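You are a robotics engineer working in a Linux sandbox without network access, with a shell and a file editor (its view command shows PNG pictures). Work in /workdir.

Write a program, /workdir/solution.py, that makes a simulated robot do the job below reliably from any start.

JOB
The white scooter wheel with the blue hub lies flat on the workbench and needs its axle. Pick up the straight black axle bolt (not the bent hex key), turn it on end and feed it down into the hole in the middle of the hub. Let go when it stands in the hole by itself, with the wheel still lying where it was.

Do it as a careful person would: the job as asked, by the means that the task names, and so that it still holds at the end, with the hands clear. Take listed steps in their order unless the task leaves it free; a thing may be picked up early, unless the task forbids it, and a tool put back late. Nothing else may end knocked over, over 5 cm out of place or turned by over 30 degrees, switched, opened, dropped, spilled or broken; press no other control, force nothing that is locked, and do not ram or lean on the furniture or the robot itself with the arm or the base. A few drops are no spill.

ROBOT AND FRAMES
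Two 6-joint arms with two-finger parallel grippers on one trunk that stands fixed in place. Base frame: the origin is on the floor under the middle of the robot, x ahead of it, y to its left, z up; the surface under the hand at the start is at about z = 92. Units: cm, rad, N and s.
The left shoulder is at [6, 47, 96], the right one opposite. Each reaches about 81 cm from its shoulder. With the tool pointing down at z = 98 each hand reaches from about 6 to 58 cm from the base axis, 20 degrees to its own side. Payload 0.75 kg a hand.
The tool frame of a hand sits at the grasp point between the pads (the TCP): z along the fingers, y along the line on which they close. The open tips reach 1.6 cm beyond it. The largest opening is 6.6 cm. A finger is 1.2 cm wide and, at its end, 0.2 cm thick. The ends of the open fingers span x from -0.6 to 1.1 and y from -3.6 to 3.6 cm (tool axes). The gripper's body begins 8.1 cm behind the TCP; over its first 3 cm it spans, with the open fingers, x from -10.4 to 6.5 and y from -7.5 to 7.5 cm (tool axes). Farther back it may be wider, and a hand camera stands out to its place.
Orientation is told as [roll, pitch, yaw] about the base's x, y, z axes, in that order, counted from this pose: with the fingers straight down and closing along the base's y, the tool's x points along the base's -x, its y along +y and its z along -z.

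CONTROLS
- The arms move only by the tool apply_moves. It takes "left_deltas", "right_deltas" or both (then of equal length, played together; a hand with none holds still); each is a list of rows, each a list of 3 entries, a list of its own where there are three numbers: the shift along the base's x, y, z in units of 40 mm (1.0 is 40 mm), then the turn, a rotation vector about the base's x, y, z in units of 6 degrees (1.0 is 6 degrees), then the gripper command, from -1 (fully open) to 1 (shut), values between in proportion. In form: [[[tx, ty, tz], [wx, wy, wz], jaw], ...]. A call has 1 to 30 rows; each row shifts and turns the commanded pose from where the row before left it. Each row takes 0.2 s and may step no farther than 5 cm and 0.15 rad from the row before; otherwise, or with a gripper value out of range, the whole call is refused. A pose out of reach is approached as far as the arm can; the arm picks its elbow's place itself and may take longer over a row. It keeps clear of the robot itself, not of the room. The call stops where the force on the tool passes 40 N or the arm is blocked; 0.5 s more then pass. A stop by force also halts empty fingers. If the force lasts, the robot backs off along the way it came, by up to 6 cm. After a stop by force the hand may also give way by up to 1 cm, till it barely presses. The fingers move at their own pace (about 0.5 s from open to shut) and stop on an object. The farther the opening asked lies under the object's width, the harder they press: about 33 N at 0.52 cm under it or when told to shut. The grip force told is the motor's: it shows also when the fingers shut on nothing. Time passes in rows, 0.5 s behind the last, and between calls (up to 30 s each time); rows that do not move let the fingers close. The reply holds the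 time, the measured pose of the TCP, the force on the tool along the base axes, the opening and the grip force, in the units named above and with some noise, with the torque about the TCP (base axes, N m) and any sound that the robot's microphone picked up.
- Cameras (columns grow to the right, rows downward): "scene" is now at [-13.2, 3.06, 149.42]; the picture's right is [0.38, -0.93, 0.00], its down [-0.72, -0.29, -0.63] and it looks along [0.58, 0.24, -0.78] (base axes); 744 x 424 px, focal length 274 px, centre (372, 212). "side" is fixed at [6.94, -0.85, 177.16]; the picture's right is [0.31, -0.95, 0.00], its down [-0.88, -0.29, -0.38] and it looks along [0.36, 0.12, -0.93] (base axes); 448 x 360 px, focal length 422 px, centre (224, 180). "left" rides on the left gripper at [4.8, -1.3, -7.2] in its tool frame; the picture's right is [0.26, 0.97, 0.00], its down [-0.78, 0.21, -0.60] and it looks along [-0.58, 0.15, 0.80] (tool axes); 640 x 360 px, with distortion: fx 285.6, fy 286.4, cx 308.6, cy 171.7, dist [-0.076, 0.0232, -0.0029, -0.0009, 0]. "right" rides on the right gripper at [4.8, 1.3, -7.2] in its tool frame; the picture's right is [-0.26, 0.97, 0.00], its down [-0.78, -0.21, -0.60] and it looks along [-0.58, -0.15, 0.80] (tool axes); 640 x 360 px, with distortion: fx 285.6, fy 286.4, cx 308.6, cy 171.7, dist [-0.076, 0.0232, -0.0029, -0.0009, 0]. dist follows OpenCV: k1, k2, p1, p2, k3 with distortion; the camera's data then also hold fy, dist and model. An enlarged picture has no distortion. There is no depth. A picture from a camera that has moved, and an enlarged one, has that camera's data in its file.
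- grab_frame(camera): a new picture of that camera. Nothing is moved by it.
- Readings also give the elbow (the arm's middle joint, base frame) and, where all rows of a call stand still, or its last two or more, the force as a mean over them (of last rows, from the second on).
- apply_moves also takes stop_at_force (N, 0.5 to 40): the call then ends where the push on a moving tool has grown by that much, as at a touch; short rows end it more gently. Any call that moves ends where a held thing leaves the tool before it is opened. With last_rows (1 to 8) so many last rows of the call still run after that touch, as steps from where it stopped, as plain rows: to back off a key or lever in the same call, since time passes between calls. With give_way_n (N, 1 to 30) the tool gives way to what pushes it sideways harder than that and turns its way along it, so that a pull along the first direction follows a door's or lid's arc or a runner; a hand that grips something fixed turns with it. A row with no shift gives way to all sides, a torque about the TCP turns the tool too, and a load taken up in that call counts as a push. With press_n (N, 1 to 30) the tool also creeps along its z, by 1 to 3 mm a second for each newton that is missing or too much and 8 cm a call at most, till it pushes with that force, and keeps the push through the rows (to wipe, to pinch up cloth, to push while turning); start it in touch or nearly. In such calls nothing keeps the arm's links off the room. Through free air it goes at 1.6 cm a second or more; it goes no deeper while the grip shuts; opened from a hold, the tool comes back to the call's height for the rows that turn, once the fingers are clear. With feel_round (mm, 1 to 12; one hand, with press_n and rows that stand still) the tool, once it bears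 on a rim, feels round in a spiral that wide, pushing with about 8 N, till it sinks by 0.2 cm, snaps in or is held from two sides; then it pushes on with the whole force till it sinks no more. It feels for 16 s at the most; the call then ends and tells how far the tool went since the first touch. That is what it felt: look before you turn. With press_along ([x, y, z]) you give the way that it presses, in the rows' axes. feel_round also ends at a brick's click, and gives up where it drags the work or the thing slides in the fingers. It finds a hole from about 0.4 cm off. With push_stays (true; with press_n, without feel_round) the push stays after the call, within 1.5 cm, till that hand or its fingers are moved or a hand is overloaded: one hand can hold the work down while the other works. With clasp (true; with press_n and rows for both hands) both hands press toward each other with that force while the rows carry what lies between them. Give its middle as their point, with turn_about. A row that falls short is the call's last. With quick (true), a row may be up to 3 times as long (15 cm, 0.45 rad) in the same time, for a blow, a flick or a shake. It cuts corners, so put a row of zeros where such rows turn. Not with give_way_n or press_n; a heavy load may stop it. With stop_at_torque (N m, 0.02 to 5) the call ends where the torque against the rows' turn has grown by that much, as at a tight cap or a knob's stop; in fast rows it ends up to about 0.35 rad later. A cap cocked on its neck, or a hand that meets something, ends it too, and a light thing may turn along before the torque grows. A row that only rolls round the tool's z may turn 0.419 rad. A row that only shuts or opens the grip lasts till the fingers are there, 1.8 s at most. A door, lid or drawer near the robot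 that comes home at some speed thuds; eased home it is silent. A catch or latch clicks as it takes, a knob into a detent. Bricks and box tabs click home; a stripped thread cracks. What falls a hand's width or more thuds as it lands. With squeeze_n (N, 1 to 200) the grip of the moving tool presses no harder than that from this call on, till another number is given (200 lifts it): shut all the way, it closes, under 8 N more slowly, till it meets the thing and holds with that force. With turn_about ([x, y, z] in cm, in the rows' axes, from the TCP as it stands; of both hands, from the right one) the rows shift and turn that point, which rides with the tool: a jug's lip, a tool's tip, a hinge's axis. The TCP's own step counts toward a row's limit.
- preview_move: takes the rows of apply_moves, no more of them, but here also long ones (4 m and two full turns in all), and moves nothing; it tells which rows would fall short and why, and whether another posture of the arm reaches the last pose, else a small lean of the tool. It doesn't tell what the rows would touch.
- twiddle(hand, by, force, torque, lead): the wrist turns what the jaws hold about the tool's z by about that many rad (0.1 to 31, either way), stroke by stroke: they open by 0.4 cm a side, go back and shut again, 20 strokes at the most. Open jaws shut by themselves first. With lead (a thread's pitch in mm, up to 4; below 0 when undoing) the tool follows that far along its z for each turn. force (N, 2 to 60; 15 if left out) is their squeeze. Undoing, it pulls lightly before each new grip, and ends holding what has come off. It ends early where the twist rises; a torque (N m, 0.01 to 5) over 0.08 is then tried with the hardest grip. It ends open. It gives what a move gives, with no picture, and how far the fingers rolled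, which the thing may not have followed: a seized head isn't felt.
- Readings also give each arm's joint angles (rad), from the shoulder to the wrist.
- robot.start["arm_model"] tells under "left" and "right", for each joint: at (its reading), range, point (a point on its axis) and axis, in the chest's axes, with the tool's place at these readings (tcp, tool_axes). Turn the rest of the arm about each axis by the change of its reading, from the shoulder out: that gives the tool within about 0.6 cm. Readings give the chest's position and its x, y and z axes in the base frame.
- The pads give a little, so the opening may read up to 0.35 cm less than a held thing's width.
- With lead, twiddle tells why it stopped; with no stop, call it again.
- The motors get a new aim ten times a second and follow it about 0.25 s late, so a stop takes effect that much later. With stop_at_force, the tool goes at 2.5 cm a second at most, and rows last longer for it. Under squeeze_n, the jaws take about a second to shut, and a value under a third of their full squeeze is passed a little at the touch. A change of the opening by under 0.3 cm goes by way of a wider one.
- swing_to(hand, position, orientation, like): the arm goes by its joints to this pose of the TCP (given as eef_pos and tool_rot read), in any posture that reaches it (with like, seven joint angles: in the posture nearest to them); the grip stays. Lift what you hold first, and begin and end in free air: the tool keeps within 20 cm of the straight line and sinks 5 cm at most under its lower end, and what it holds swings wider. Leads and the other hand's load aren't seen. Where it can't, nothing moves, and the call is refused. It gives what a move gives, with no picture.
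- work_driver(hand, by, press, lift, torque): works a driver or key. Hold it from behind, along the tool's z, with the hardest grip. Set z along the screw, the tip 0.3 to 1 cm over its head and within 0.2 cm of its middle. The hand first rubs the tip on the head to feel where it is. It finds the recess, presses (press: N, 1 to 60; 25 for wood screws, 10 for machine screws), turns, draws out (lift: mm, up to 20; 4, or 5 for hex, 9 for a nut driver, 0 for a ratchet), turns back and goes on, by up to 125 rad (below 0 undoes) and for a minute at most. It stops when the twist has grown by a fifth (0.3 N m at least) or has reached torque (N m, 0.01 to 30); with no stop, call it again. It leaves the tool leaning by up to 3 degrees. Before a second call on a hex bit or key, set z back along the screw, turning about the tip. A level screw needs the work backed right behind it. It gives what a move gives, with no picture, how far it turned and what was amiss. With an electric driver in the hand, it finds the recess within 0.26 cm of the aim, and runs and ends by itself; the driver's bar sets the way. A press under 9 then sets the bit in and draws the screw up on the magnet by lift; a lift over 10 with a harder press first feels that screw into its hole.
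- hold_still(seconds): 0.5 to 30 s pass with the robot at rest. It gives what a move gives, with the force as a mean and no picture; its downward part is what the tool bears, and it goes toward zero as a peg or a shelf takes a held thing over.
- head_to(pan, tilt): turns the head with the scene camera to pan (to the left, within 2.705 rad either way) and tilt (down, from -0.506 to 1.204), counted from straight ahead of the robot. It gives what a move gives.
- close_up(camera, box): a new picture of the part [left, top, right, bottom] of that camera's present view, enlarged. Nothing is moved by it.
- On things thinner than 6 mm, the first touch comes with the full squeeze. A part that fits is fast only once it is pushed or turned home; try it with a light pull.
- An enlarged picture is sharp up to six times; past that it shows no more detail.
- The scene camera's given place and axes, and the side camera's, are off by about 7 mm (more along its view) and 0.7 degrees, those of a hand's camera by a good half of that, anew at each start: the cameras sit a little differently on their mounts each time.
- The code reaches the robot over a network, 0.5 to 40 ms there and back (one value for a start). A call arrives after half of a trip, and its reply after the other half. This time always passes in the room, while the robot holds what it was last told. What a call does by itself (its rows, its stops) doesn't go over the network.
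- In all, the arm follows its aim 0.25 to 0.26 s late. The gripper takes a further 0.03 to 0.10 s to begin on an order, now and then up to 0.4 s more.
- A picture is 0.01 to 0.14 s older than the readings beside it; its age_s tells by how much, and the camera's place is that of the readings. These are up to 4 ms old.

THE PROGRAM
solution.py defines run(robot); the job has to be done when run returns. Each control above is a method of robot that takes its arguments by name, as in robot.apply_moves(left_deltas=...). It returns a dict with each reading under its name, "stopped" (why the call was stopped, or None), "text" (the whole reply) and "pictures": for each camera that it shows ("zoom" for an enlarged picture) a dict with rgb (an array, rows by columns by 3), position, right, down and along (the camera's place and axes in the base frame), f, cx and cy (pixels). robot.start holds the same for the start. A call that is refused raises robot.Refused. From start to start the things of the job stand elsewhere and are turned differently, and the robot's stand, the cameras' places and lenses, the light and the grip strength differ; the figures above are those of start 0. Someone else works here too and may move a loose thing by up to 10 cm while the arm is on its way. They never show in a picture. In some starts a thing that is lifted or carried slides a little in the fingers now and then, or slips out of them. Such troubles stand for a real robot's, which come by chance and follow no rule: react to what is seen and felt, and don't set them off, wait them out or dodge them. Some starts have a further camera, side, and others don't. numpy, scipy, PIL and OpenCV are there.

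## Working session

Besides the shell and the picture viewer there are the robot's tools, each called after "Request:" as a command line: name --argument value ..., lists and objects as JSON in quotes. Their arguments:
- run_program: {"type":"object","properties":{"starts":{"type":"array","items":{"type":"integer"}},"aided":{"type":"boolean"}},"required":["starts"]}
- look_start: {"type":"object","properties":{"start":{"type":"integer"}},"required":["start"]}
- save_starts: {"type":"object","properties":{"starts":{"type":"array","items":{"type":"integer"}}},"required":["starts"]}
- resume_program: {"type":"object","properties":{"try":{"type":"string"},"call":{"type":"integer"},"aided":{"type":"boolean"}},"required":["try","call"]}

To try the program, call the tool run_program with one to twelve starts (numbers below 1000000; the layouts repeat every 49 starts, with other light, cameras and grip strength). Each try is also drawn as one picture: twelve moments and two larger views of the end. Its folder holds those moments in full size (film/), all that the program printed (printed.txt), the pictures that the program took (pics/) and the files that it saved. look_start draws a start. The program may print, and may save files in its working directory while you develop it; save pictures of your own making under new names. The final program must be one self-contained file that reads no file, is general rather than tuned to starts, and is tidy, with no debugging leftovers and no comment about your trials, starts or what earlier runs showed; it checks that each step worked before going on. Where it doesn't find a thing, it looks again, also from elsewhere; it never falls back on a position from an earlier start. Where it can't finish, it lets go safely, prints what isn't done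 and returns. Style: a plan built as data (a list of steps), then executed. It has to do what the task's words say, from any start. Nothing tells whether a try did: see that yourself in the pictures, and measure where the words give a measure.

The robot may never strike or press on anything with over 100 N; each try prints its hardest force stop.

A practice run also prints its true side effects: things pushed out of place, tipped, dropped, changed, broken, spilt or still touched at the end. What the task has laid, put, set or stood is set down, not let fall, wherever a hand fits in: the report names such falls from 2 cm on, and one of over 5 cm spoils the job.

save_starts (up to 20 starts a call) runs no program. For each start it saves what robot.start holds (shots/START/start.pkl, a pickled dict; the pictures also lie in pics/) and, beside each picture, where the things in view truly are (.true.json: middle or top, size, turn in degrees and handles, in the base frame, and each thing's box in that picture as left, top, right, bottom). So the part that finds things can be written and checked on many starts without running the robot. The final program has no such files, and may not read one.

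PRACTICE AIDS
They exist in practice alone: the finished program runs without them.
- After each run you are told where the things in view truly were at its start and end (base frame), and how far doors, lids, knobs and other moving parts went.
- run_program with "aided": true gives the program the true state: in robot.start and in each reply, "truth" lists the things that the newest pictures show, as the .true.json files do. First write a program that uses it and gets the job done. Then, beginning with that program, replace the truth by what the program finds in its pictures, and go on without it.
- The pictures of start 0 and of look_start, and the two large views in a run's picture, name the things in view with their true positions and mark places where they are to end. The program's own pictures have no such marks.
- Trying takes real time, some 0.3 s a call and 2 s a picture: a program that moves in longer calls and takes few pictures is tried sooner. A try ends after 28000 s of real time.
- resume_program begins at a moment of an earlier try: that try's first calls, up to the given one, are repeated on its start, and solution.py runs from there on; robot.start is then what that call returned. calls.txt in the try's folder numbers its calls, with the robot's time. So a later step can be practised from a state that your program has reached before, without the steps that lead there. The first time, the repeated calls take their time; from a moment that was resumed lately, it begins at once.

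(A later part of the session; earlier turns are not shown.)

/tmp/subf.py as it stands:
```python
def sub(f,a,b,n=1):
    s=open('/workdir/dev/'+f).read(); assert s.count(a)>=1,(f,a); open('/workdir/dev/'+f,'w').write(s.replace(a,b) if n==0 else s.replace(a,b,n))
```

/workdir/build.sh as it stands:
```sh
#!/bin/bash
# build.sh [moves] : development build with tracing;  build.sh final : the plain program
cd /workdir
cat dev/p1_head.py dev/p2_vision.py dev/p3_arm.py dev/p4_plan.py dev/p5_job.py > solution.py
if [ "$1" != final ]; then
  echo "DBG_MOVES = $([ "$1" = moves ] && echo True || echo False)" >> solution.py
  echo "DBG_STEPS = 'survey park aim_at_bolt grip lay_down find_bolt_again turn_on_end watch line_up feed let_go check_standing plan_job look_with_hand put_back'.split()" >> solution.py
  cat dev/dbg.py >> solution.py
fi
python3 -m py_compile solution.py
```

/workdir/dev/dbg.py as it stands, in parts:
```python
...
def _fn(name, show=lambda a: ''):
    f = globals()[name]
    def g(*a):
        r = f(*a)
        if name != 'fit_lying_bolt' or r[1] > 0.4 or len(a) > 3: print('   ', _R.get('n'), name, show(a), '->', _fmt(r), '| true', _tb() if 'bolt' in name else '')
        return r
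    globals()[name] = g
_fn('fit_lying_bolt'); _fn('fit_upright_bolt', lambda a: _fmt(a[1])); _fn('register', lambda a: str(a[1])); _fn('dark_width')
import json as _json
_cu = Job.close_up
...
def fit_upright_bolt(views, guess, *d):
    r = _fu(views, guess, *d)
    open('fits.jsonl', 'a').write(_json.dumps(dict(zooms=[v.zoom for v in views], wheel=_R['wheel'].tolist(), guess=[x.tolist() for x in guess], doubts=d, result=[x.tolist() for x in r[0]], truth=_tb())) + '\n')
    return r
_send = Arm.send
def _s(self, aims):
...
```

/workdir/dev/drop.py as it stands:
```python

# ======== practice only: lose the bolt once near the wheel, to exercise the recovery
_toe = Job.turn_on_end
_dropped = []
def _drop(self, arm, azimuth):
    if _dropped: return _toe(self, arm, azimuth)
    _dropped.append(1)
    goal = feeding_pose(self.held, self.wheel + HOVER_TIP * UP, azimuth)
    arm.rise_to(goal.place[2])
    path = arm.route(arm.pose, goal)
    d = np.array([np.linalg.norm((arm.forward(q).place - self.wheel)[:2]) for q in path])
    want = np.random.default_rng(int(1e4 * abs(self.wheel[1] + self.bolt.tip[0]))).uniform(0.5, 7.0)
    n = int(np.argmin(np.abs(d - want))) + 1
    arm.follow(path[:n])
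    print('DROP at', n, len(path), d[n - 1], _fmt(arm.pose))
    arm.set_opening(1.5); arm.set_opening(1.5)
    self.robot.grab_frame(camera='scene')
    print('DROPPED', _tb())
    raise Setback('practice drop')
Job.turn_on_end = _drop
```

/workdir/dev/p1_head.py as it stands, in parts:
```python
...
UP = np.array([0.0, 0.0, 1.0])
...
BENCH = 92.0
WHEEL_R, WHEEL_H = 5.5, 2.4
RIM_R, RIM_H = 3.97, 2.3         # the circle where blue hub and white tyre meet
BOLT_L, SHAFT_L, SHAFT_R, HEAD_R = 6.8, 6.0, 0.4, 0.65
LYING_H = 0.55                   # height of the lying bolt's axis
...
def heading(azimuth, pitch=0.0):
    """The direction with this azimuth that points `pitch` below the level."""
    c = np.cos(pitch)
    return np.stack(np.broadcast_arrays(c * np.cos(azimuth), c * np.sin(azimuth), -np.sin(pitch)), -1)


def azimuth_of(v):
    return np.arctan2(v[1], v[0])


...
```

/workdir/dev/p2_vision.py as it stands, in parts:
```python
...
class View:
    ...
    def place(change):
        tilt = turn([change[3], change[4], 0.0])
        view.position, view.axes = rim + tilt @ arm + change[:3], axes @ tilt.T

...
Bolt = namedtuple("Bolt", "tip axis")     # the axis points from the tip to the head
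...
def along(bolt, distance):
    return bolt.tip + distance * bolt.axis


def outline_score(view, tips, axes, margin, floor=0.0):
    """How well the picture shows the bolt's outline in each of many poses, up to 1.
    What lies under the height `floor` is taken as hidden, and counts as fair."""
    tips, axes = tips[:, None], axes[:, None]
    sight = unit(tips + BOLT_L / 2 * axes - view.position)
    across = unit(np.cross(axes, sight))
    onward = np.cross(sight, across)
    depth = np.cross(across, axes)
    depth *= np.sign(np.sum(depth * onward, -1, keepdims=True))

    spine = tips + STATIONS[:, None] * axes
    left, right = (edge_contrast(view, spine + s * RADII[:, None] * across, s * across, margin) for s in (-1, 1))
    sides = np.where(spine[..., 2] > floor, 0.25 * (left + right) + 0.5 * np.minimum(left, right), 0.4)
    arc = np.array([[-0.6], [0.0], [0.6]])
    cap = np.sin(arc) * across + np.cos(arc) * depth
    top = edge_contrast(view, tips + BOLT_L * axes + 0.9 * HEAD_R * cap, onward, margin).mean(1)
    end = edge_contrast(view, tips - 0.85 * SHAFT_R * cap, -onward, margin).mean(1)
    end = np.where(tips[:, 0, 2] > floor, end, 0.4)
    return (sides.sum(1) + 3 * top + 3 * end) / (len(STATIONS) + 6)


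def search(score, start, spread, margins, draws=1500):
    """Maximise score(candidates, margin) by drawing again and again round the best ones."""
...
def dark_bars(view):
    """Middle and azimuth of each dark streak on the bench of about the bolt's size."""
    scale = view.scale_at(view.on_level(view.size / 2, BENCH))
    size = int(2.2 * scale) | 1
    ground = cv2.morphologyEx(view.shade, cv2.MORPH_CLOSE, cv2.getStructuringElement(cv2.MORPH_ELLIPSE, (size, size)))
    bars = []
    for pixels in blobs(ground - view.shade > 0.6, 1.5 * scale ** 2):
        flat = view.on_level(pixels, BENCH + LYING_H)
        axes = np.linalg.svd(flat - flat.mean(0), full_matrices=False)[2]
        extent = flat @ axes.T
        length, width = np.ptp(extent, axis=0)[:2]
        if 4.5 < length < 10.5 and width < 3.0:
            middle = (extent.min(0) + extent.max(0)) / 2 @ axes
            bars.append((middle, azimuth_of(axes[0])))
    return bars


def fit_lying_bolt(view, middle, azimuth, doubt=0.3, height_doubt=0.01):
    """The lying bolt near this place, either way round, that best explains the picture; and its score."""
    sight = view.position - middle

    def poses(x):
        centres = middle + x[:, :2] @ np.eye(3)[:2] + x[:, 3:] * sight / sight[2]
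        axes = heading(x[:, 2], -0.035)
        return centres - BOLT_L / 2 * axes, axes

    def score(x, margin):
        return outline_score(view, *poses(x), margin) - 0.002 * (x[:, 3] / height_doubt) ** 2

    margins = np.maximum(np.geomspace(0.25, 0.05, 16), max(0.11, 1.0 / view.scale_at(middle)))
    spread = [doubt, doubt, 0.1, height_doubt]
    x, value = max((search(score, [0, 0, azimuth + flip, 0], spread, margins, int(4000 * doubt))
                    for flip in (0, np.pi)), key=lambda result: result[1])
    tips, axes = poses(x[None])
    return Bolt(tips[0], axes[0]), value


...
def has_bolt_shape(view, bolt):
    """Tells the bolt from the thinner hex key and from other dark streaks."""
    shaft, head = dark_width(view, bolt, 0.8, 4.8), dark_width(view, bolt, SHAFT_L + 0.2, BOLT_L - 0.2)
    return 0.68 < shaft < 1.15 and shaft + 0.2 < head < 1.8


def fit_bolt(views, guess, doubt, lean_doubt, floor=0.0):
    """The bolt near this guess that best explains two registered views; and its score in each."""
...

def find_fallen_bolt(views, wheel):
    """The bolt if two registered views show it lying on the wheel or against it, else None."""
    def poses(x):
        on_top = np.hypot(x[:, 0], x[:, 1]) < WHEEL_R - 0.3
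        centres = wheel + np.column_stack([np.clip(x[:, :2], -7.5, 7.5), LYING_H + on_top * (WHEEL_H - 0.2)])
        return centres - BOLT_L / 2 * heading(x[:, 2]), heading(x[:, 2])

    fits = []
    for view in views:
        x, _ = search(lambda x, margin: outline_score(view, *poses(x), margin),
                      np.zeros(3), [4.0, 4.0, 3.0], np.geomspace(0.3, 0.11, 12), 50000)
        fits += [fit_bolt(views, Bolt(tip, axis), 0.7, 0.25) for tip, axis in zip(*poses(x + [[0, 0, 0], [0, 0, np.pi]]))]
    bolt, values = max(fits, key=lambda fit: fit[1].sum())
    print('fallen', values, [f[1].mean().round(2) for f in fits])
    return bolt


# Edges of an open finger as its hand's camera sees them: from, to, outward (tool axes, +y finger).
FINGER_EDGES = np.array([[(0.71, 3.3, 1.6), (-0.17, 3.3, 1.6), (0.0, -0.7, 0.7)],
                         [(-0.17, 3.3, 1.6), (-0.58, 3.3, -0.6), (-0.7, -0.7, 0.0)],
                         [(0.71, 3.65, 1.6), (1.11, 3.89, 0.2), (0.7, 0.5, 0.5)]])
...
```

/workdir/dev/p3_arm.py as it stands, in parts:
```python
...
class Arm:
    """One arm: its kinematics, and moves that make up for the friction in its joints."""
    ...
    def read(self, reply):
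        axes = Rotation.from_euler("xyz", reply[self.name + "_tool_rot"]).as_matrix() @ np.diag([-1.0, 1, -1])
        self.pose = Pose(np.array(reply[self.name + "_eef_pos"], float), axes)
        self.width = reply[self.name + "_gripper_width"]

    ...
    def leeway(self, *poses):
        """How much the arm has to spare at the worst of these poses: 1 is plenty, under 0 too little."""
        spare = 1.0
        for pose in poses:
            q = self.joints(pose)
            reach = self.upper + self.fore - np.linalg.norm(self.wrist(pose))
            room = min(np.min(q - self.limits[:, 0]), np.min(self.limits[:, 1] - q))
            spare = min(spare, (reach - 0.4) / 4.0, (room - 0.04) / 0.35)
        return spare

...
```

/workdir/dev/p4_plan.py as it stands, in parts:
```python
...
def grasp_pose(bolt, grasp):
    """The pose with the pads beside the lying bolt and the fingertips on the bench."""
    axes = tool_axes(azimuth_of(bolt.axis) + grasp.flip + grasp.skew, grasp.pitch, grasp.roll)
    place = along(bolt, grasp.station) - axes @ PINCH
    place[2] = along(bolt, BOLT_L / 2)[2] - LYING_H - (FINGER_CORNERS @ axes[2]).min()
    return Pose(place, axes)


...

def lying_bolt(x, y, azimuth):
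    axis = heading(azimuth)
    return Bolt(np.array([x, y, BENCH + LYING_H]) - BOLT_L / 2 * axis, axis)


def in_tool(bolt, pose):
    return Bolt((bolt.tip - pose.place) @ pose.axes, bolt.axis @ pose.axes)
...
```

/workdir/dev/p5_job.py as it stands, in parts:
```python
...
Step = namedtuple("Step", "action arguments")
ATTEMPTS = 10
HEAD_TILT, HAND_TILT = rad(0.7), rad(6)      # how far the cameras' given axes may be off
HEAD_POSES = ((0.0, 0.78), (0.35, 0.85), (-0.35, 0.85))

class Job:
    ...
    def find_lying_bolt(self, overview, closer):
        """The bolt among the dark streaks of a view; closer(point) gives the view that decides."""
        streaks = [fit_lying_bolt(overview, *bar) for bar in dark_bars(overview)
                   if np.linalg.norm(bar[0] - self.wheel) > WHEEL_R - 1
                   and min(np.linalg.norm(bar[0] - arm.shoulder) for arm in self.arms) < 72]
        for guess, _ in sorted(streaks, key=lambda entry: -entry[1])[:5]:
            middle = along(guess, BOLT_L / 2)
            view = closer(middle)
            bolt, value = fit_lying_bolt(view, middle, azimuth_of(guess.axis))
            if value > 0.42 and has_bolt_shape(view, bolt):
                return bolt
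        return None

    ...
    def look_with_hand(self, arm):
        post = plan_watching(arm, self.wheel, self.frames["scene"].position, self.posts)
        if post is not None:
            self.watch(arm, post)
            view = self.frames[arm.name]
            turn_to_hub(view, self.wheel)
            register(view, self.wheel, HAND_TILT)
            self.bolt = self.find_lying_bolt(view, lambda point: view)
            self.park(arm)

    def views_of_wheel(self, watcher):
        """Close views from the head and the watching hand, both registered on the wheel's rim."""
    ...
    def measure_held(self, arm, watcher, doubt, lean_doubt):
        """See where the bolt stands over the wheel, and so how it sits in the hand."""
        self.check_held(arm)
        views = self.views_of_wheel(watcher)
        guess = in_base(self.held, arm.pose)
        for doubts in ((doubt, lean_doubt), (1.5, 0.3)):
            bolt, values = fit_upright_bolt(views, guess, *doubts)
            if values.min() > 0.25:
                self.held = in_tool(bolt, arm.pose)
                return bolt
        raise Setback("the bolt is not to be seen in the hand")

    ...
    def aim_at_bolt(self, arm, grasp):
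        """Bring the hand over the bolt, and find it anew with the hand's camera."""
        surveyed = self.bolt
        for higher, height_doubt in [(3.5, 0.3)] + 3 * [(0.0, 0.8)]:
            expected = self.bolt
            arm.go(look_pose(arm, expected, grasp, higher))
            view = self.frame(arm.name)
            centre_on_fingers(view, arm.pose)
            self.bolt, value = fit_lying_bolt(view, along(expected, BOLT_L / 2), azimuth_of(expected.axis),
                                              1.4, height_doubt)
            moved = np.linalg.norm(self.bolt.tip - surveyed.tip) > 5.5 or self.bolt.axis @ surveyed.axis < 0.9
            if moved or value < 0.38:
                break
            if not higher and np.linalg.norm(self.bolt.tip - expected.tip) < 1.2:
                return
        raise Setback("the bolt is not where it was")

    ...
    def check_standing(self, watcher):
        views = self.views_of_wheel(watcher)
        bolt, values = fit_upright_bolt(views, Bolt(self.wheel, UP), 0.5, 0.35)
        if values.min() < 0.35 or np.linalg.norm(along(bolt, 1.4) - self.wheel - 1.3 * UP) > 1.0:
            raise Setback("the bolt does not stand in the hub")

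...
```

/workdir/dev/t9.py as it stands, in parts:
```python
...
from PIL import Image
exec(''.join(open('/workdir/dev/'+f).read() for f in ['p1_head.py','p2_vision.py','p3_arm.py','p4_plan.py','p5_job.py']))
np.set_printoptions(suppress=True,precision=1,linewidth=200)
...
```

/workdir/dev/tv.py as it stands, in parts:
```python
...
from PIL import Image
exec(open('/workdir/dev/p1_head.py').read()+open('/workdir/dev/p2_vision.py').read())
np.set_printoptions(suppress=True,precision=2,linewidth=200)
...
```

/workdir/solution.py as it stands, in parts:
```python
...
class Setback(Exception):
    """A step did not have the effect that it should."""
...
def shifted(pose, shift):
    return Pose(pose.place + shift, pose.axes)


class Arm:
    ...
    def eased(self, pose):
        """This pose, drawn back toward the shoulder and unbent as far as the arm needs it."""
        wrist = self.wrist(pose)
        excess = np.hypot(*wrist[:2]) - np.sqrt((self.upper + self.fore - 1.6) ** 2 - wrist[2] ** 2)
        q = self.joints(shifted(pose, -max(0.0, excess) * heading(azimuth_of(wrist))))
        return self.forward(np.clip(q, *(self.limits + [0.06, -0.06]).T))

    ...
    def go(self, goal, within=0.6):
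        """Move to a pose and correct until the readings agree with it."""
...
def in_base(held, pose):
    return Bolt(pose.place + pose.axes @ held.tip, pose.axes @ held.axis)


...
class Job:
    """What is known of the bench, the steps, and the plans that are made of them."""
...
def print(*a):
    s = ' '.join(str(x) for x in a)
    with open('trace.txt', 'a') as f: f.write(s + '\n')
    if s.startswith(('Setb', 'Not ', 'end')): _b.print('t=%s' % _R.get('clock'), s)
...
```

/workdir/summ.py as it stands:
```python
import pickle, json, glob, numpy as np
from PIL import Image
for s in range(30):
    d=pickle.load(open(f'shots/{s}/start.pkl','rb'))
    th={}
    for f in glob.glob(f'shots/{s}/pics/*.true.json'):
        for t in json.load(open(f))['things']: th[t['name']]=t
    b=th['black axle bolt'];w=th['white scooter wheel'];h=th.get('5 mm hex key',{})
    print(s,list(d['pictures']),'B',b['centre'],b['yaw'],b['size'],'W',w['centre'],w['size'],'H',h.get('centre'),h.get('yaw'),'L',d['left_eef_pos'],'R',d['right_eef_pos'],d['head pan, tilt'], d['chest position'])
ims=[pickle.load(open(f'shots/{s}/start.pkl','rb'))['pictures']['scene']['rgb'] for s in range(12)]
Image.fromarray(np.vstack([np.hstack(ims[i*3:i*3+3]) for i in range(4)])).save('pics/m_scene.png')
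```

View /tmp/m3.png

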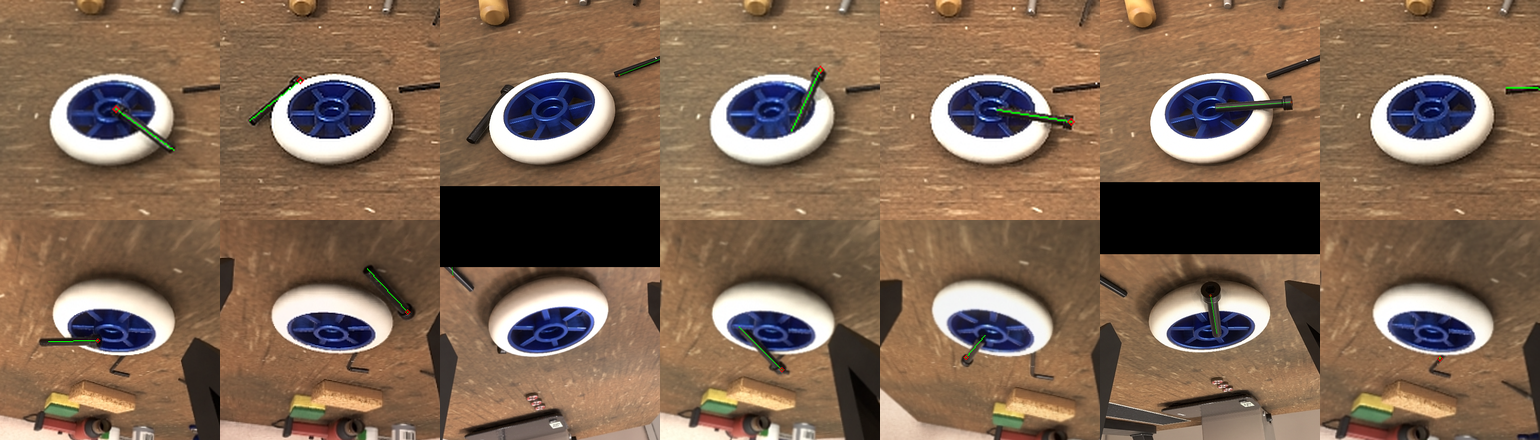

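```bash
cd /workdir; cat > /tmp/pf.py <<'EOF'
import sys,re; sys.path.insert(0,'/tmp')
from subf import sub
s=open('/workdir/dev/p2_vision.py').read()
a=s.index('def find_fallen_bolt('); b=s.index('# Edges of an open finger')
s=s[:a]+'''def find_fallen_bolt(views, wheel):
    """The bolt if two registered views show it lying on the wheel or against it, else None."""
    def poses(x):
        distance = np.linalg.norm(x[:, :2], axis=1, keepdims=True)
        height = LYING_H + (WHEEL_H - 0.2) * (distance < WHEEL_R - 0.3)
        centres = wheel + np.hstack([x[:, :2] / np.maximum(1.0, distance / 7.5), height])
        return centres - BOLT_L / 2 * heading(x[:, 2]), heading(x[:, 2])

    fits = []
    for view in views:
        x, _ = search(lambda x, margin: outline_score(view, *poses(x), margin),
                      np.zeros(3), [4.0, 4.0, 3.0], np.geomspace(0.3, 0.11, 12), 50000)
        for tip, axis in zip(*poses(np.array([x, x + [0, 0, np.pi]]))):
            bolt, values = fit_bolt(views, Bolt(tip, axis), 0.7, 0.25)
            if values.min() > 0.27 and abs(bolt.axis[2]) < 0.65 and any(has_bolt_shape(v, bolt) for v in views):
                fits.append((values.sum(), bolt))
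    return max(fits, key=lambda fit: fit[0])[1] if fits else None


'''+s[b:]
open('/workdir/dev/p2_vision.py','w').write(s)

sub('p2_vision.py','''def outline_score(''','''def lying_bolt(x, y, azimuth):
    axis = heading(azimuth, -0.035)
    return Bolt(np.array([x, y, BENCH + LYING_H]) - BOLT_L / 2 * axis, axis)


def outline_score(''')
sub('p4_plan.py','''def lying_bolt(x, y, azimuth):
    axis = heading(azimuth)
    return Bolt(np.array([x, y, BENCH + LYING_H]) - BOLT_L / 2 * axis, axis)


''','')
sub('p2_vision.py','''    """Middle and azimuth of each dark streak on the bench of about the bolt's size."""''','''    """Each dark streak on the bench of about the bolt's size, as a guess at the bolt."""''')
sub('p2_vision.py','''            bars.append((middle, azimuth_of(axes[0])))''','''            bars.append(lying_bolt(*middle[:2], azimuth_of(axes[0])))''')
sub('p2_vision.py','''def fit_lying_bolt(view, middle, azimuth, doubt=0.3, height_doubt=0.01):
    """The lying bolt near this place, either way round, that best explains the picture; and its score."""
''','''def fit_lying_bolt(view, guess, doubt=0.3, height_doubt=0.01):
    """The lying bolt near this guess, either way round, that best explains the picture; and its score."""
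    middle, azimuth = along(guess, BOLT_L / 2), azimuth_of(guess.axis)
''')
sub('p2_vision.py','''        axes = heading(x[:, 2], -0.035)
        return centres - BOLT_L / 2 * axes, axes

    def score(x, margin):
        return outline_score(view, *poses(x), margin) - 0.002''','''        axes = heading(x[:, 2], -np.arcsin(guess.axis[2]))
        return centres - BOLT_L / 2 * axes, axes

    def score(x, margin):
        return outline_score(view, *poses(x), margin) - 0.002''')
sub('p4_plan.py','''    place[2] = along(bolt, BOLT_L / 2)[2] - LYING_H''','''    place[2] = along(bolt, grasp.station)[2] - LYING_H''')
sub('p3_arm.py','(reach - 0.4) / 4.0','(reach - 0.4) / 6.0')
sub('p5_job.py','''        streaks = [fit_lying_bolt(overview, *bar) for bar in dark_bars(overview)
                   if np.linalg.norm(bar[0] - self.wheel) > WHEEL_R - 1
                   and min(np.linalg.norm(bar[0] - arm.shoulder) for arm in self.arms) < 72]
        for guess, _ in sorted(streaks, key=lambda entry: -entry[1])[:5]:
            middle = along(guess, BOLT_L / 2)
            view = closer(middle)
            bolt, value = fit_lying_bolt(view, middle, azimuth_of(guess.axis))
''','''        streaks = [fit_lying_bolt(overview, bar) for bar in dark_bars(overview)
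                   if WHEEL_R < np.linalg.norm(along(bar, BOLT_L / 2) - self.wheel) < WORK_AREA]
        for guess, _ in sorted(streaks, key=lambda entry: -entry[1])[:5]:
            view = closer(along(guess, BOLT_L / 2))
            bolt, value = fit_lying_bolt(view, guess)
''')
sub('p5_job.py','''ATTEMPTS = 10
''','''ATTEMPTS = 10
WORK_AREA = 52.0                             # how far from the wheel the bolt is looked for
''')
sub('p5_job.py','''            self.bolt = self.find_lying_bolt(view, lambda point: view)
''','''            self.bolt = (find_fallen_bolt(self.views_of_wheel(arm), self.wheel)
                         or self.find_lying_bolt(view, lambda point: view))
''')
sub('p5_job.py','''fit_lying_bolt(view, along(expected, BOLT_L / 2), azimuth_of(expected.axis),
                                              1.4, height_doubt)''','''fit_lying_bolt(view, expected, 1.4, height_doubt)''')
sub('p5_job.py','fit_upright_bolt(views, guess, *doubts)','fit_bolt(views, guess, *doubts, HUB_FLOOR)')
sub('p5_job.py','fit_upright_bolt(views, Bolt(self.wheel, UP), 0.5, 0.35)','fit_bolt(views, Bolt(self.wheel, UP), 0.5, 0.35, HUB_FLOOR)')
sub('p1_head.py','''BOLT_L, SHAFT_L''','''HUB_FLOOR = BENCH + 2.2          # under this height the hub hides the bolt
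BOLT_L, SHAFT_L''')
sub('dbg.py',"_fn('fit_upright_bolt', lambda","_fn('find_fallen_bolt'); _fn('fit_bolt', lambda")
sub('dbg.py',"len(a) > 3","len(a) > 2")
s=open('/workdir/dev/dbg.py').read(); a=s.index('import json as _json'); b=s.index('_send = Arm.send'); open('/workdir/dev/dbg.py','w').write(s[:a]+s[b:])
EOF
python3 /tmp/pf.py; sed -i 's/HUB_FLOOR/HUB_TOP/g; s/^HUB_TOP = BENCH + 2.2 /HUB_TOP = BENCH + 2.2   /' dev/p1_head.py dev/p5_job.py; grep -n upright_bolt dev/*.py | grep -v "^dev/t"; cat dev/summ.py; (python3 dev/t9.py 3 60 > /tmp/o1.txt &  FAR=1 python3 dev/t9.py 4 50 > /tmp/o2.txt; wait); cat /tmp/o1.txt /tmp/o2.txt
```

```text
dev/summ.py:11:        elif 'fit_upright_bolt' in l:
import sys,re,json,glob,numpy as np
for d in sorted(sys.argv[1:],key=lambda s:(s.split('_')[0],int(s.split('start')[1].strip('/')))):
    L=open(d+'/trace.txt').read().split('\n')
    out=[]; cur=None; ws=[]
    for l in L:
        m=re.match(r'\[(\w+) t=(\S+)\] (\w+) ?(.*)',l)
        if m:
            n=m[3]
            if n=='grip': out.append('grip:'+m[4].replace('left ','L').replace('right ','R'))
            elif n in('line_up','feed','put_back','lay_down','let_go','check_standing','stand_up','lift_out'): out.append(n[:4])
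        elif 'fit_upright_bolt' in l:
            m=re.search(r'-> B\(mid .* tip \[(.*?)\] az \S+ lean (\S+)\) \[(.*?)\]',l)
            s=[float(x) for x in m[3].split()]; z=float(m[1].split()[2])
            out.append('(z%.1f l%.0f s%.2f)'%(z-92,float(m[2]),min(s)))
        elif l.startswith(('SETB','Setb','Not')): out.append('!!'+l[9:45])
        elif '!!' in l: out.append(l.strip()[:90])
        m=re.search(r'\. \d+ \w+ \d+ P\(\[.*?\] \[(.*?)\]\).* w (0\.\d+|1\.[0-4]\d*) ',l)
        if m: ws.append(float(m[2])); pitch=m[1].split()[1:]
    print(d.split('/')[1], ' '.join(out), 'w',min(ws or [0]),max(ws or [0]),'pitch/roll',pitch if ws else '')
Counter({'Done': 60, 'skew': 3, 'flat': 2, 'setb': 0}) [0. 0. 0. 0. 0. 0. 0. 0.]
carries 131
bulge to front [-1.5  -0.96 -0.59  0.    0.    2.93  5.41]
edge distance [ 1.48  3.29  6.68  9.5  11.25 15.51 22.54]
joint step [0.05 0.1  0.14 0.26 0.31 0.41 0.43]
tcp step [0.09 0.26 0.85 1.31 1.64 2.33 2.45]
bulge back [-2.28 -1.63 -0.36  0.    0.    0.    0.  ]
Counter({'Done': 50, 'flat': 9, 'skew': 7, 'setb': 0}) [0. 0. 0. 0. 0. 0. 0. 0.]
carries 114
bulge to front [-1.04 -0.59 -0.1   0.    0.64  3.37  7.61]
edge distance [ 1.44  4.66 10.18 11.74 16.13 19.68 21.07]
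joint step [0.04 0.07 0.14 0.19 0.31 0.36 0.4 ]
tcp step [0.52 0.68 1.18 1.55 2.23 2.47 2.51]
bulge back [-2.3  -2.13 -0.91  0.    0.    0.    0.  ]
```

```bash
cd /workdir; sed -i 's/fit_upright_bolt/fit_bolt/' dev/summ.py; python3 - <<'EOF'
s=open('/workdir/dev/drop.py').read()
s=s.replace("uniform(0.5, 7.0)","uniform(1.5, 7.5)").replace("""    print('DROP at'""","""    b = in_base(self.held, arm.pose)
    arm.go(arm.eased(shifted(arm.pose, (BENCH + WHEEL_H + 2.2 - min(b.tip[2], along(b, 6.8)[2])) * UP)))
    print('DROP at'""")
s+='''
_cs = Job.check_standing
_again = []
def _chk(self, w):
    _cs(self, w)
    if not _again:
        _again.append(1); raise Setback('practice: survey once more')
Job.check_standing = _chk
ATTEMPTS = 7
'''
open('/workdir/dev/drop.py','w').write(s)
EOF
./build.sh moves; cat dev/drop.py >> solution.py; python3 -m py_compile solution.py
```

```text
(no output)
```

Request:
run_program --starts '[106,110,111,112,114,117,118,119,120,121]' --aided true

```text
start 106: the program ran to its end; ended at 248 s after 195 calls; force stops 0; side effects: none; picture: runs/019_start106/film.png
truly, at the start (base frame, cm): black axle bolt middle [31.8, 1.3, 92.6], turned 166.0 degrees; white scooter wheel middle [50.0, 12.0, 93.2], turned -90.0 degrees; heat gun switch middle [62.6, -50.2, 97.2], slid to -0.0 (shut 0.0, open 1.4); 5 mm hex key middle [57.0, 2.0, 92.2], turned -80.0 degrees; sponge middle [56.0, -27.0, 93.6]; heat gun middle [63.8, -43.5, 95.1], turned -90.0 degrees; red wheel bearing middle [56.5, 35.3, 92.3], turned -90.0 degrees
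truly, at the end (base frame, cm): black axle bolt middle [49.8, 12.0, 95.4], turned -141.0 degrees; white scooter wheel middle [50.0, 12.0, 93.2], turned -90.0 degrees; parts scale tare button middle [55.4, 50.5, 93.9], slid to -0.0 (shut 0.0, open 0.2); red wheel bearing middle [56.5, 38.9, 92.3], turned -90.0 degrees; red wheel bearing middle [56.5, 42.5, 92.3], turned -90.0 degrees; red wheel bearing middle [56.5, 35.3, 92.3], turned -90.0 degrees; sponge middle [56.0, -27.0, 93.6]; heat gun switch middle [62.6, -50.2, 97.2], slid to -0.0 (shut 0.0, open 1.4)
truly, parts that move: heat gun switch slides from 0 (shut) to 14 (open) mm: -0 at the start, -0 to -0 on the way, -0 at the end; parts scale tare button slides from 0 (shut) to 2 (open) mm: -0 at the start, -0 to -0 on the way, -0 at the end; roller drum turns from 0 (shut) to 360 (open) degrees: -0.2 at the start, -0.2 to -0.2 on the way, -0.2 at the end
t=85.2 Setback: practice drop.
t=115.1 Setback: the bolt is not between the fingers.
t=182.4 Setback: practice: survey once more.
t=248.3 end 195 248.3 (([49.8, 12.0, 95.4], -141.0, 88), [50.0, 12.0, 93.2])

start 110: the program ran to its end; ended at 217 s after 186 calls; force stops 0; side effects: none; picture: runs/019_start110/film.png
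truly, at the start (base frame, cm): black axle bolt middle [31.8, -9.7, 92.6], turned 177.0 degrees; white scooter wheel middle [50.0, 7.0, 93.2], turned -90.0 degrees; 5 mm hex key middle [57.0, -3.0, 92.2], turned -80.0 degrees; sanding block middle [60.0, -18.0, 93.5], turned -5.0 degrees; sponge middle [56.0, -32.0, 93.6]; red wheel bearing middle [56.5, 30.3, 92.3], turned -90.0 degrees; red wheel bearing middle [56.5, 33.9, 92.3], turned -90.0 degrees
truly, at the end (base frame, cm): black axle bolt middle [50.0, 8.5, 94.7], turned -173.0 degrees; white scooter wheel middle [49.4, 4.8, 93.2], turned -83.0 degrees; parts scale tare button middle [55.4, 45.5, 93.9], slid to -0.0 (shut 0.0, open 0.2); sponge middle [56.0, -32.0, 93.6]; red wheel bearing middle [56.5, 37.5, 92.3], turned -90.0 degrees; red wheel bearing middle [56.5, 33.9, 92.3], turned -90.0 degrees; red wheel bearing middle [56.5, 30.3, 92.3], turned -90.0 degrees; heat gun switch middle [62.6, -55.2, 97.2], slid to -0.0 (shut 0.0, open 1.4)
truly, parts that move: parts scale tare button slides from 0 (shut) to 2 (open) mm: -0 at the start, -0 to -0 on the way, -0 at the end; heat gun switch slides from 0 (shut) to 14 (open) mm: -0 at the start, -0 to -0 on the way, -0 at the end; roller drum turns from 0 (shut) to 360 (open) degrees: -0.2 at the start, -0.2 to -0.2 on the way, -0.2 at the end; cleaner spray trigger turns from 0 (shut) to 20 (open) degrees: -0 at the start, -0 to -0 on the way, -0 at the end
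t=36.0 Setback: practice drop.
t=71.2 Setback: the bolt is not between the fingers.
t=113.3 Setback: the bolt is not between the fingers.
t=141.4 Setback: the bolt is not where it was.
t=165.8 Setback: the bolt is not where it was.
t=188.2 Setback: the bolt is not where it was.
t=211.6 Setback: the bolt is not where it was.
t=217.1 Not done: the bolt has not been stood in the hub.
t=217.1 end 186 217.1 (([50.0, 8.5, 94.7], -173.0, 150), [49.4, 4.8, 93.2])

start 111: the program ran to its end; ended at 360 s after 254 calls; force stops 0; side effects: none; picture: runs/019_start111/film.png
truly, at the start (base frame, cm): black axle bolt middle [39.6, 0.0, 92.6], turned -140.0 degrees; white scooter wheel middle [50.0, 17.0, 93.2], turned -90.0 degrees; heat gun switch middle [62.6, -45.2, 97.2], slid to -0.0 (shut 0.0, open 1.4); 5 mm hex key middle [57.0, 7.0, 92.2], turned -80.0 degrees; red wheel bearing middle [56.5, 40.3, 92.3], turned -90.0 degrees; heat gun middle [63.8, -38.5, 95.1], turned -90.0 degrees; sponge middle [56.0, -22.0, 93.6]; red wheel bearing middle [56.5, 43.9, 92.3], turned -90.0 degrees; heat gun cord middle [64.6, -62.2, 93.0]
truly, at the end (base frame, cm): black axle bolt middle [49.1, 10.3, 92.5], turned 160.0 degrees; white scooter wheel middle [50.0, 17.0, 93.2], turned -90.0 degrees; red wheel bearing middle [56.5, 40.3, 92.3], turned -90.0 degrees; red wheel bearing middle [56.5, 43.9, 92.3], turned -90.0 degrees; red wheel bearing middle [56.5, 47.5, 92.3], turned -90.0 degrees; parts scale tare button middle [55.4, 55.5, 93.9], slid to -0.0 (shut 0.0, open 0.2); sponge middle [56.0, -22.0, 93.6]; heat gun switch middle [62.6, -45.2, 97.2], slid to -0.0 (shut 0.0, open 1.4)
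truly, parts that move: heat gun switch slides from 0 (shut) to 14 (open) mm: -0 at the start, -0 to -0 on the way, -0 at the end; parts scale tare button slides from 0 (shut) to 2 (open) mm: -0 at the start, -0 to -0 on the way, -0 at the end; roller drum turns from 0 (shut) to 360 (open) degrees: -0.2 at the start, -0.2 to -0.2 on the way, -0.2 at the end; cleaner spray trigger turns from 0 (shut) to 20 (open) degrees: -0 at the start, -0 to -0 on the way, -0 at the end
t=78.0 Setback: practice drop.
t=128.1 Setback: the bolt does not stand in the hub.
t=169.7 Setback: the bolt is not where it was.
t=226.6 Setback: the bolt does not stand in the hub.
t=282.7 Setback: the bolt does not stand in the hub.
t=342.7 Setback: the bolt does not stand in the hub.
t=357.5 Setback: neither arm can bring the bolt to the wheel.
t=357.5 Not done: the bolt has not been stood in the hub.
t=357.5 end 254 357.5 (([49.1, 10.3, 92.5], 160.0, 30), [50.0, 17.0, 93.2])

start 112: the program ran to its end; ended at 338 s after 316 calls; force stops 0; side effects: none; picture: runs/019_start112/film.png
truly, at the start (base frame, cm): black axle bolt middle [48.3, -28.0, 92.6], turned -139.0 degrees; white scooter wheel middle [50.0, -3.0, 93.2], turned -90.0 degrees; sponge middle [56.0, -42.0, 93.6]; ultrasonic bath power button middle [53.7, 55.5, 94.6], slid to -0.0 (shut 0.0, open 0.2); sanding block middle [60.0, -28.0, 93.5], turned -5.0 degrees; ultrasonic bath timer knob middle [53.1, 61.6, 95.2], turned to 0.0 degrees (shut 0.0, open 270.0); 5 mm hex key middle [57.0, -13.0, 92.2], turned -80.0 degrees; parts scale tare button middle [55.4, 35.5, 93.9], slid to -0.0 (shut 0.0, open 0.2); bath lid middle [62.7, 65.0, 111.6], turned -90.0 degrees; red wheel bearing middle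 [56.5, 27.5, 92.3], turned -90.0 degrees; ultrasonic bath middle [62.7, 65.0, 101.0], turned -90.0 degrees; parts scale middle [64.0, 41.0, 92.9], turned -90.0 degrees; red wheel bearing middle [56.5, 23.9, 92.3], turned -90.0 degrees; red wheel bearing middle [56.5, 20.3, 92.3], turned -90.0 degrees
truly, at the end (base frame, cm): black axle bolt middle [51.4, -4.2, 95.4], turned -64.0 degrees; white scooter wheel middle [51.5, -4.1, 93.2], turned -78.0 degrees; sponge middle [56.0, -42.0, 93.6]; red wheel bearing middle [56.5, 27.5, 92.3], turned -90.0 degrees; red wheel bearing middle [56.5, 23.9, 92.3], turned -90.0 degrees; sanding block middle [60.0, -28.0, 93.5], turned -5.0 degrees; red wheel bearing middle [56.5, 20.3, 92.3], turned -90.0 degrees
truly, parts that move: ultrasonic bath power button slides from 0 (shut) to 2 (open) mm: -0 at the start, -0 to -0 on the way, -0 at the end; ultrasonic bath timer knob turns from 0 (shut) to 270 (open) degrees: 0 at the start, 0 to 0 on the way, 0 at the end; parts scale tare button slides from 0 (shut) to 2 (open) mm: -0 at the start, -0 to -0 on the way, -0 at the end; heat gun switch slides from 0 (shut) to 14 (open) mm: -0 at the start, -0 to -0 on the way, -0 at the end; roller drum turns from 0 (shut) to 360 (open) degrees: -0.2 at the start, -0.2 to -0.2 on the way, -0.2 at the end
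t=75.9 Setback: practice drop.
t=96.7 Setback: the wheel is not where it was.
t=114.3 Setback: the wheel is not where it was.
t=132.2 Setback: the wheel is not where it was.
t=150.2 Setback: the wheel is not where it was.
t=200.5 Setback: the bolt is not between the fingers.
t=332.3 Setback: practice: survey once more.
t=337.9 Not done: the bolt has not been stood in the hub.
t=337.9 end 316 337.9 (([51.4, -4.2, 95.4], -64.0, 88), [51.5, -4.1, 93.2])

start 114: the program ran to its end; ended at 153 s after 125 calls; force stops 0; side effects: none; picture: runs/019_start114/film.png
truly, at the start (base frame, cm): black axle bolt middle [39.4, 8.1, 92.6], turned -149.0 degrees; white scooter wheel middle [50.0, 7.0, 93.2], turned -90.0 degrees; red wheel bearing middle [56.5, 30.3, 92.3], turned -90.0 degrees; 5 mm hex key middle [57.0, -3.0, 92.2], turned -80.0 degrees; red wheel bearing middle [56.5, 33.9, 92.3], turned -90.0 degrees; red wheel bearing middle [56.5, 37.5, 92.3], turned -90.0 degrees; sanding block middle [60.0, -18.0, 93.5], turned -5.0 degrees; sponge middle [56.0, -32.0, 93.6]; parts scale tare button middle [55.4, 45.5, 93.9], slid to -0.0 (shut 0.0, open 0.2)
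truly, at the end (base frame, cm): black axle bolt middle [49.9, 7.1, 95.4], turned 161.0 degrees; white scooter wheel middle [50.0, 7.0, 93.2], turned -90.0 degrees; parts scale tare button middle [55.4, 45.5, 93.9], slid to -0.0 (shut 0.0, open 0.2); sponge middle [56.0, -32.0, 93.6]; red wheel bearing middle [56.5, 37.5, 92.3], turned -90.0 degrees; red wheel bearing middle [56.5, 33.9, 92.3], turned -90.0 degrees; red wheel bearing middle [56.5, 30.3, 92.3], turned -90.0 degrees; ultrasonic bath power button middle [53.7, 65.5, 94.6], slid to -0.0 (shut 0.0, open 0.2); heat gun switch middle [62.6, -55.2, 97.2], slid to -0.0 (shut 0.0, open 1.4)
truly, parts that move: parts scale tare button slides from 0 (shut) to 2 (open) mm: -0 at the start, -0 to -0 on the way, -0 at the end; heat gun switch slides from 0 (shut) to 14 (open) mm: -0 at the start, -0 to -0 on the way, -0 at the end; roller drum turns from 0 (shut) to 360 (open) degrees: -0.2 at the start, -0.2 to -0.2 on the way, -0.2 at the end; ultrasonic bath power button slides from 0 (shut) to 2 (open) mm: -0 at the start, -0 to -0 on the way, -0 at the end
t=34.7 Setback: practice drop.
t=99.1 Setback: practice: survey once more.
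t=152.9 end 125 152.9 (([49.9, 7.1, 95.4], 161.0, 88), [50.0, 7.0, 93.2])

start 117: the program ran to its end; ended at 350 s after 280 calls; force stops 0; side effects: none; picture: runs/019_start117/film.png
truly, at the start (base frame, cm): black axle bolt middle [47.4, -23.3, 92.6], turned -75.0 degrees; white scooter wheel middle [55.0, 2.0, 93.2], turned -90.0 degrees; parts scale tare button middle [60.4, 40.5, 93.9], slid to -0.0 (shut 0.0, open 0.2); ultrasonic bath power button middle [58.7, 60.5, 94.6], slid to -0.0 (shut 0.0, open 0.2); 5 mm hex key middle [62.0, -8.0, 92.2], turned -80.0 degrees; ultrasonic bath timer knob middle [58.1, 66.6, 95.2], turned to 0.0 degrees (shut 0.0, open 270.0); sanding block middle [65.0, -23.0, 93.5], turned -5.0 degrees; red wheel bearing middle [61.5, 32.5, 92.3], turned -90.0 degrees; sponge middle [61.0, -37.0, 93.6]; red wheel bearing middle [61.5, 28.9, 92.3], turned -90.0 degrees; bath lid middle [67.7, 70.0, 111.6], turned -90.0 degrees; red wheel bearing middle [61.5, 25.3, 92.3], turned -90.0 degrees
truly, at the end (base frame, cm): black axle bolt middle [54.8, 2.0, 95.4], turned 170.0 degrees; white scooter wheel middle [55.0, 2.0, 93.2], turned -90.0 degrees; parts scale tare button middle [60.4, 40.5, 93.9], slid to -0.0 (shut 0.0, open 0.2); sponge middle [61.0, -37.0, 93.6]; red wheel bearing middle [61.5, 32.5, 92.3], turned -90.0 degrees; ultrasonic bath power button middle [58.7, 60.5, 94.6], slid to -0.0 (shut 0.0, open 0.2); red wheel bearing middle [61.5, 28.9, 92.3], turned -90.0 degrees
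truly, parts that move: parts scale tare button slides from 0 (shut) to 2 (open) mm: -0 at the start, -0 to -0 on the way, -0 at the end; ultrasonic bath power button slides from 0 (shut) to 2 (open) mm: -0 at the start, -0 to -0 on the way, -0 at the end; ultrasonic bath timer knob turns from 0 (shut) to 270 (open) degrees: 0 at the start, 0 to 0 on the way, 0 at the end; heat gun switch slides from 0 (shut) to 14 (open) mm: -0 at the start, -0 to -0 on the way, -0 at the end; roller drum turns from 0 (shut) to 360 (open) degrees: -0.2 at the start, -0.2 to -0.2 on the way, -0.2 at the end
t=35.5 Setback: practice drop.
t=81.8 Setback: the bolt is not between the fingers.
t=138.5 Setback: the bolt is not between the fingers.
t=286.4 Setback: practice: survey once more.
t=350.0 end 280 350.0 (([54.8, 2.0, 95.4], 170.0, 88), [55.0, 2.0, 93.2])

start 118: the program ran to its end; ended at 270 s after 217 calls; force stops 0; side effects: none; picture: runs/019_start118/film.png
truly, at the start (base frame, cm): black axle bolt middle [40.4, -1.8, 92.6], turned 111.0 degrees; white scooter wheel middle [50.0, 7.0, 93.2], turned -90.0 degrees; 5 mm hex key middle [57.0, -3.0, 92.2], turned -80.0 degrees; sanding block middle [60.0, -18.0, 93.5], turned -5.0 degrees; sponge middle [56.0, -32.0, 93.6]; red wheel bearing middle [56.5, 30.3, 92.3], turned -90.0 degrees; red wheel bearing middle [56.5, 33.9, 92.3], turned -90.0 degrees
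truly, at the end (base frame, cm): black axle bolt middle [50.0, 6.6, 95.4], turned 49.0 degrees; white scooter wheel middle [50.0, 6.5, 93.2], turned -88.0 degrees; parts scale tare button middle [55.4, 45.5, 93.9], slid to -0.0 (shut 0.0, open 0.2); sponge middle [56.0, -32.0, 93.6]; red wheel bearing middle [56.5, 37.5, 92.3], turned -90.0 degrees; red wheel bearing middle [56.5, 33.9, 92.3], turned -90.0 degrees; red wheel bearing middle [56.5, 30.3, 92.3], turned -90.0 degrees; heat gun switch middle [62.6, -55.2, 97.2], slid to -0.0 (shut 0.0, open 1.4); ultrasonic bath power button middle [53.7, 65.5, 94.6], slid to -0.0 (shut 0.0, open 0.2)
truly, parts that move: ultrasonic bath power button slides from 0 (shut) to 2 (open) mm: -0 at the start, -0 to -0 on the way, -0 at the end; parts scale tare button slides from 0 (shut) to 2 (open) mm: -0 at the start, -0 to -0 on the way, -0 at the end; roller drum turns from 0 (shut) to 360 (open) degrees: -0.2 at the start, -0.2 to -0.2 on the way, -0.2 at the end; heat gun switch slides from 0 (shut) to 14 (open) mm: -0 at the start, -0 to -0 on the way, -0 at the end
t=38.8 Setback: practice drop.
t=170.8 Setback: practice: survey once more.
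t=209.3 Setback: the bolt is not where it was.
t=270.3 end 217 270.3 (([50.0, 6.6, 95.4], 49.0, 88), [50.0, 6.5, 93.2])

start 119: the program ran to its end; ended at 388 s after 232 calls; force stops 0; side effects: none; picture: runs/019_start119/film.png
truly, at the start (base frame, cm): black axle bolt middle [51.4, -10.7, 92.6], turned 79.0 degrees; white scooter wheel middle [50.0, 7.0, 93.2], turned -90.0 degrees; 5 mm hex key middle [57.0, -3.0, 92.2], turned -80.0 degrees; red wheel bearing middle [56.5, 30.3, 92.3], turned -90.0 degrees; sanding block middle [60.0, -18.0, 93.5], turned -5.0 degrees; sponge middle [56.0, -32.0, 93.6]; red wheel bearing middle [56.5, 33.9, 92.3], turned -90.0 degrees; red wheel bearing middle [56.5, 37.5, 92.3], turned -90.0 degrees
truly, at the end (base frame, cm): black axle bolt middle [49.1, 5.2, 95.4], turned -113.0 degrees; white scooter wheel middle [50.0, 7.0, 93.2], turned -90.0 degrees; parts scale tare button middle [55.4, 45.5, 93.9], slid to -0.0 (shut 0.0, open 0.2); sponge middle [56.0, -32.0, 93.6]; red wheel bearing middle [56.5, 37.5, 92.3], turned -90.0 degrees; red wheel bearing middle [56.5, 33.9, 92.3], turned -90.0 degrees; red wheel bearing middle [56.5, 30.3, 92.3], turned -90.0 degrees; ultrasonic bath power button middle [53.7, 65.5, 94.6], slid to -0.0 (shut 0.0, open 0.2); heat gun switch middle [62.6, -55.2, 97.2], slid to -0.0 (shut 0.0, open 1.4)
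truly, parts that move: parts scale tare button slides from 0 (shut) to 2 (open) mm: -0 at the start, -0 to -0 on the way, -0 at the end; roller drum turns from 0 (shut) to 360 (open) degrees: -0.2 at the start, -0.2 to -0.2 on the way, -0.2 at the end; heat gun switch slides from 0 (shut) to 14 (open) mm: -0 at the start, -0 to -0 on the way, -0 at the end; ultrasonic bath power button slides from 0 (shut) to 2 (open) mm: -0 at the start, -0 to -0 on the way, -0 at the end; ultrasonic bath timer knob turns from 0 (shut) to 270 (open) degrees: 0 at the start, 0 to 0 on the way, 0 at the end
t=40.5 Setback: practice drop.
t=97.8 Setback: the bolt is not where it was.
t=146.9 Setback: the bolt does not stand in the hub.
t=205.2 Setback: the bolt does not stand in the hub.
t=268.4 Setback: the bolt is not where it was.
t=326.7 Setback: the bolt does not stand in the hub.
t=382.1 Setback: the bolt does not stand in the hub.
t=387.6 Not done: the bolt has not been stood in the hub.
t=387.6 end 232 387.6 (([49.1, 5.2, 95.4], -113.0, 88), [50.0, 7.0, 93.2])

start 120: the program ran to its end; ended at 375 s after 288 calls; force stops 0; side effects: none; picture: runs/019_start120/film.png
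truly, at the start (base frame, cm): black axle bolt middle [36.8, -7.0, 92.6], turned -53.0 degrees; white scooter wheel middle [50.0, 7.0, 93.2], turned -90.0 degrees; 5 mm hex key middle [57.0, -3.0, 92.2], turned -80.0 degrees; red wheel bearing middle [56.5, 30.3, 92.3], turned -90.0 degrees; sanding block middle [60.0, -18.0, 93.5], turned -5.0 degrees; red wheel bearing middle [56.5, 33.9, 92.3], turned -90.0 degrees; sponge middle [56.0, -32.0, 93.6]
truly, at the end (base frame, cm): black axle bolt middle [47.0, 5.4, 94.9], turned -103.0 degrees; white scooter wheel middle [50.0, 7.0, 93.2], turned -90.0 degrees; parts scale tare button middle [55.4, 45.5, 93.9], slid to -0.0 (shut 0.0, open 0.2); sponge middle [56.0, -32.0, 93.6]; red wheel bearing middle [56.5, 37.5, 92.3], turned -90.0 degrees; red wheel bearing middle [56.5, 33.9, 92.3], turned -90.0 degrees; red wheel bearing middle [56.5, 30.3, 92.3], turned -90.0 degrees; heat gun switch middle [62.6, -55.2, 97.2], slid to -0.0 (shut 0.0, open 1.4)
truly, parts that move: parts scale tare button slides from 0 (shut) to 2 (open) mm: -0 at the start, -0 to -0 on the way, -0 at the end; ultrasonic bath power button slides from 0 (shut) to 2 (open) mm: -0 at the start, -0 to -0 on the way, -0 at the end; heat gun switch slides from 0 (shut) to 14 (open) mm: -0 at the start, -0 to -0 on the way, -0 at the end; roller drum turns from 0 (shut) to 360 (open) degrees: -0.2 at the start, -0.2 to -0.2 on the way, -0.2 at the end
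t=17.7 Setback: the bolt is not where it was.
t=106.7 Setback: the bolt is not between the fingers.
t=153.7 Setback: the bolt is not between the fingers.
t=195.9 Setback: practice drop.
t=252.7 Setback: the bolt does not stand in the hub.
t=312.7 Setback: the bolt does not stand in the hub.
t=369.8 Setback: the bolt does not stand in the hub.
t=374.9 Not done: the bolt has not been stood in the hub.
t=374.9 end 288 374.9 (([47.0, 5.4, 94.9], -103.0, 48), [50.0, 7.0, 93.2])

start 121: the program ran to its end; ended at 375 s after 296 calls; force stops 0; side effects: none; picture: runs/019_start121/film.png
truly, at the start (base frame, cm): black axle bolt middle [35.5, 2.3, 92.6], turned -148.0 degrees; white scooter wheel middle [50.0, 22.0, 93.2], turned -90.0 degrees; red wheel bearing middle [56.5, 45.3, 92.3], turned -90.0 degrees; red wheel bearing middle [56.5, 48.9, 92.3], turned -90.0 degrees; red wheel bearing middle [56.5, 52.5, 92.3], turned -90.0 degrees; parts scale tare button middle [55.4, 60.5, 93.9], slid to -0.0 (shut 0.0, open 0.2); sponge middle [56.0, -17.0, 93.6]; sanding block middle [60.0, -3.0, 93.5], turned -5.0 degrees; 5 mm hex key middle [57.0, 12.0, 92.2], turned -80.0 degrees; rubber tape roller middle [76.7, 24.7, 93.5], turned -90.0 degrees; parts scale middle [64.0, 66.0, 92.9], turned -90.0 degrees
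truly, at the end (base frame, cm): black axle bolt middle [50.0, 22.0, 95.4], turned 147.0 degrees; white scooter wheel middle [50.0, 22.0, 93.2], turned -90.0 degrees; red wheel bearing middle [56.5, 45.3, 92.3], turned -90.0 degrees; red wheel bearing middle [56.5, 48.9, 92.3], turned -90.0 degrees; red wheel bearing middle [56.5, 52.5, 92.3], turned -90.0 degrees; heat gun switch middle [62.6, -40.2, 97.2], slid to -0.0 (shut 0.0, open 1.4); parts scale tare button middle [55.4, 60.5, 93.9], slid to -0.0 (shut 0.0, open 0.2); sponge middle [56.0, -17.0, 93.6]
truly, parts that move: parts scale tare button slides from 0 (shut) to 2 (open) mm: -0 at the start, -0 to -0 on the way, -0 at the end; heat gun switch slides from 0 (shut) to 14 (open) mm: -0 at the start, -0 to -0 on the way, -0 at the end; roller drum turns from 0 (shut) to 360 (open) degrees: -0.2 at the start, -0.2 to -0.2 on the way, -0.2 at the end; cleaner spray trigger turns from 0 (shut) to 20 (open) degrees: -0 at the start, -0 to -0 on the way, -0 at the end
t=27.9 Setback: the bolt is not between the fingers.
t=104.7 Setback: practice drop.
t=209.2 Setback: practice: survey once more.
t=260.6 Setback: neither arm can bring the bolt to the wheel.
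t=313.0 Setback: neither arm can bring the bolt to the wheel.
t=375.2 end 296 375.2 (([50.0, 22.0, 95.4], 147.0, 88), [50.0, 22.0, 93.2])
```

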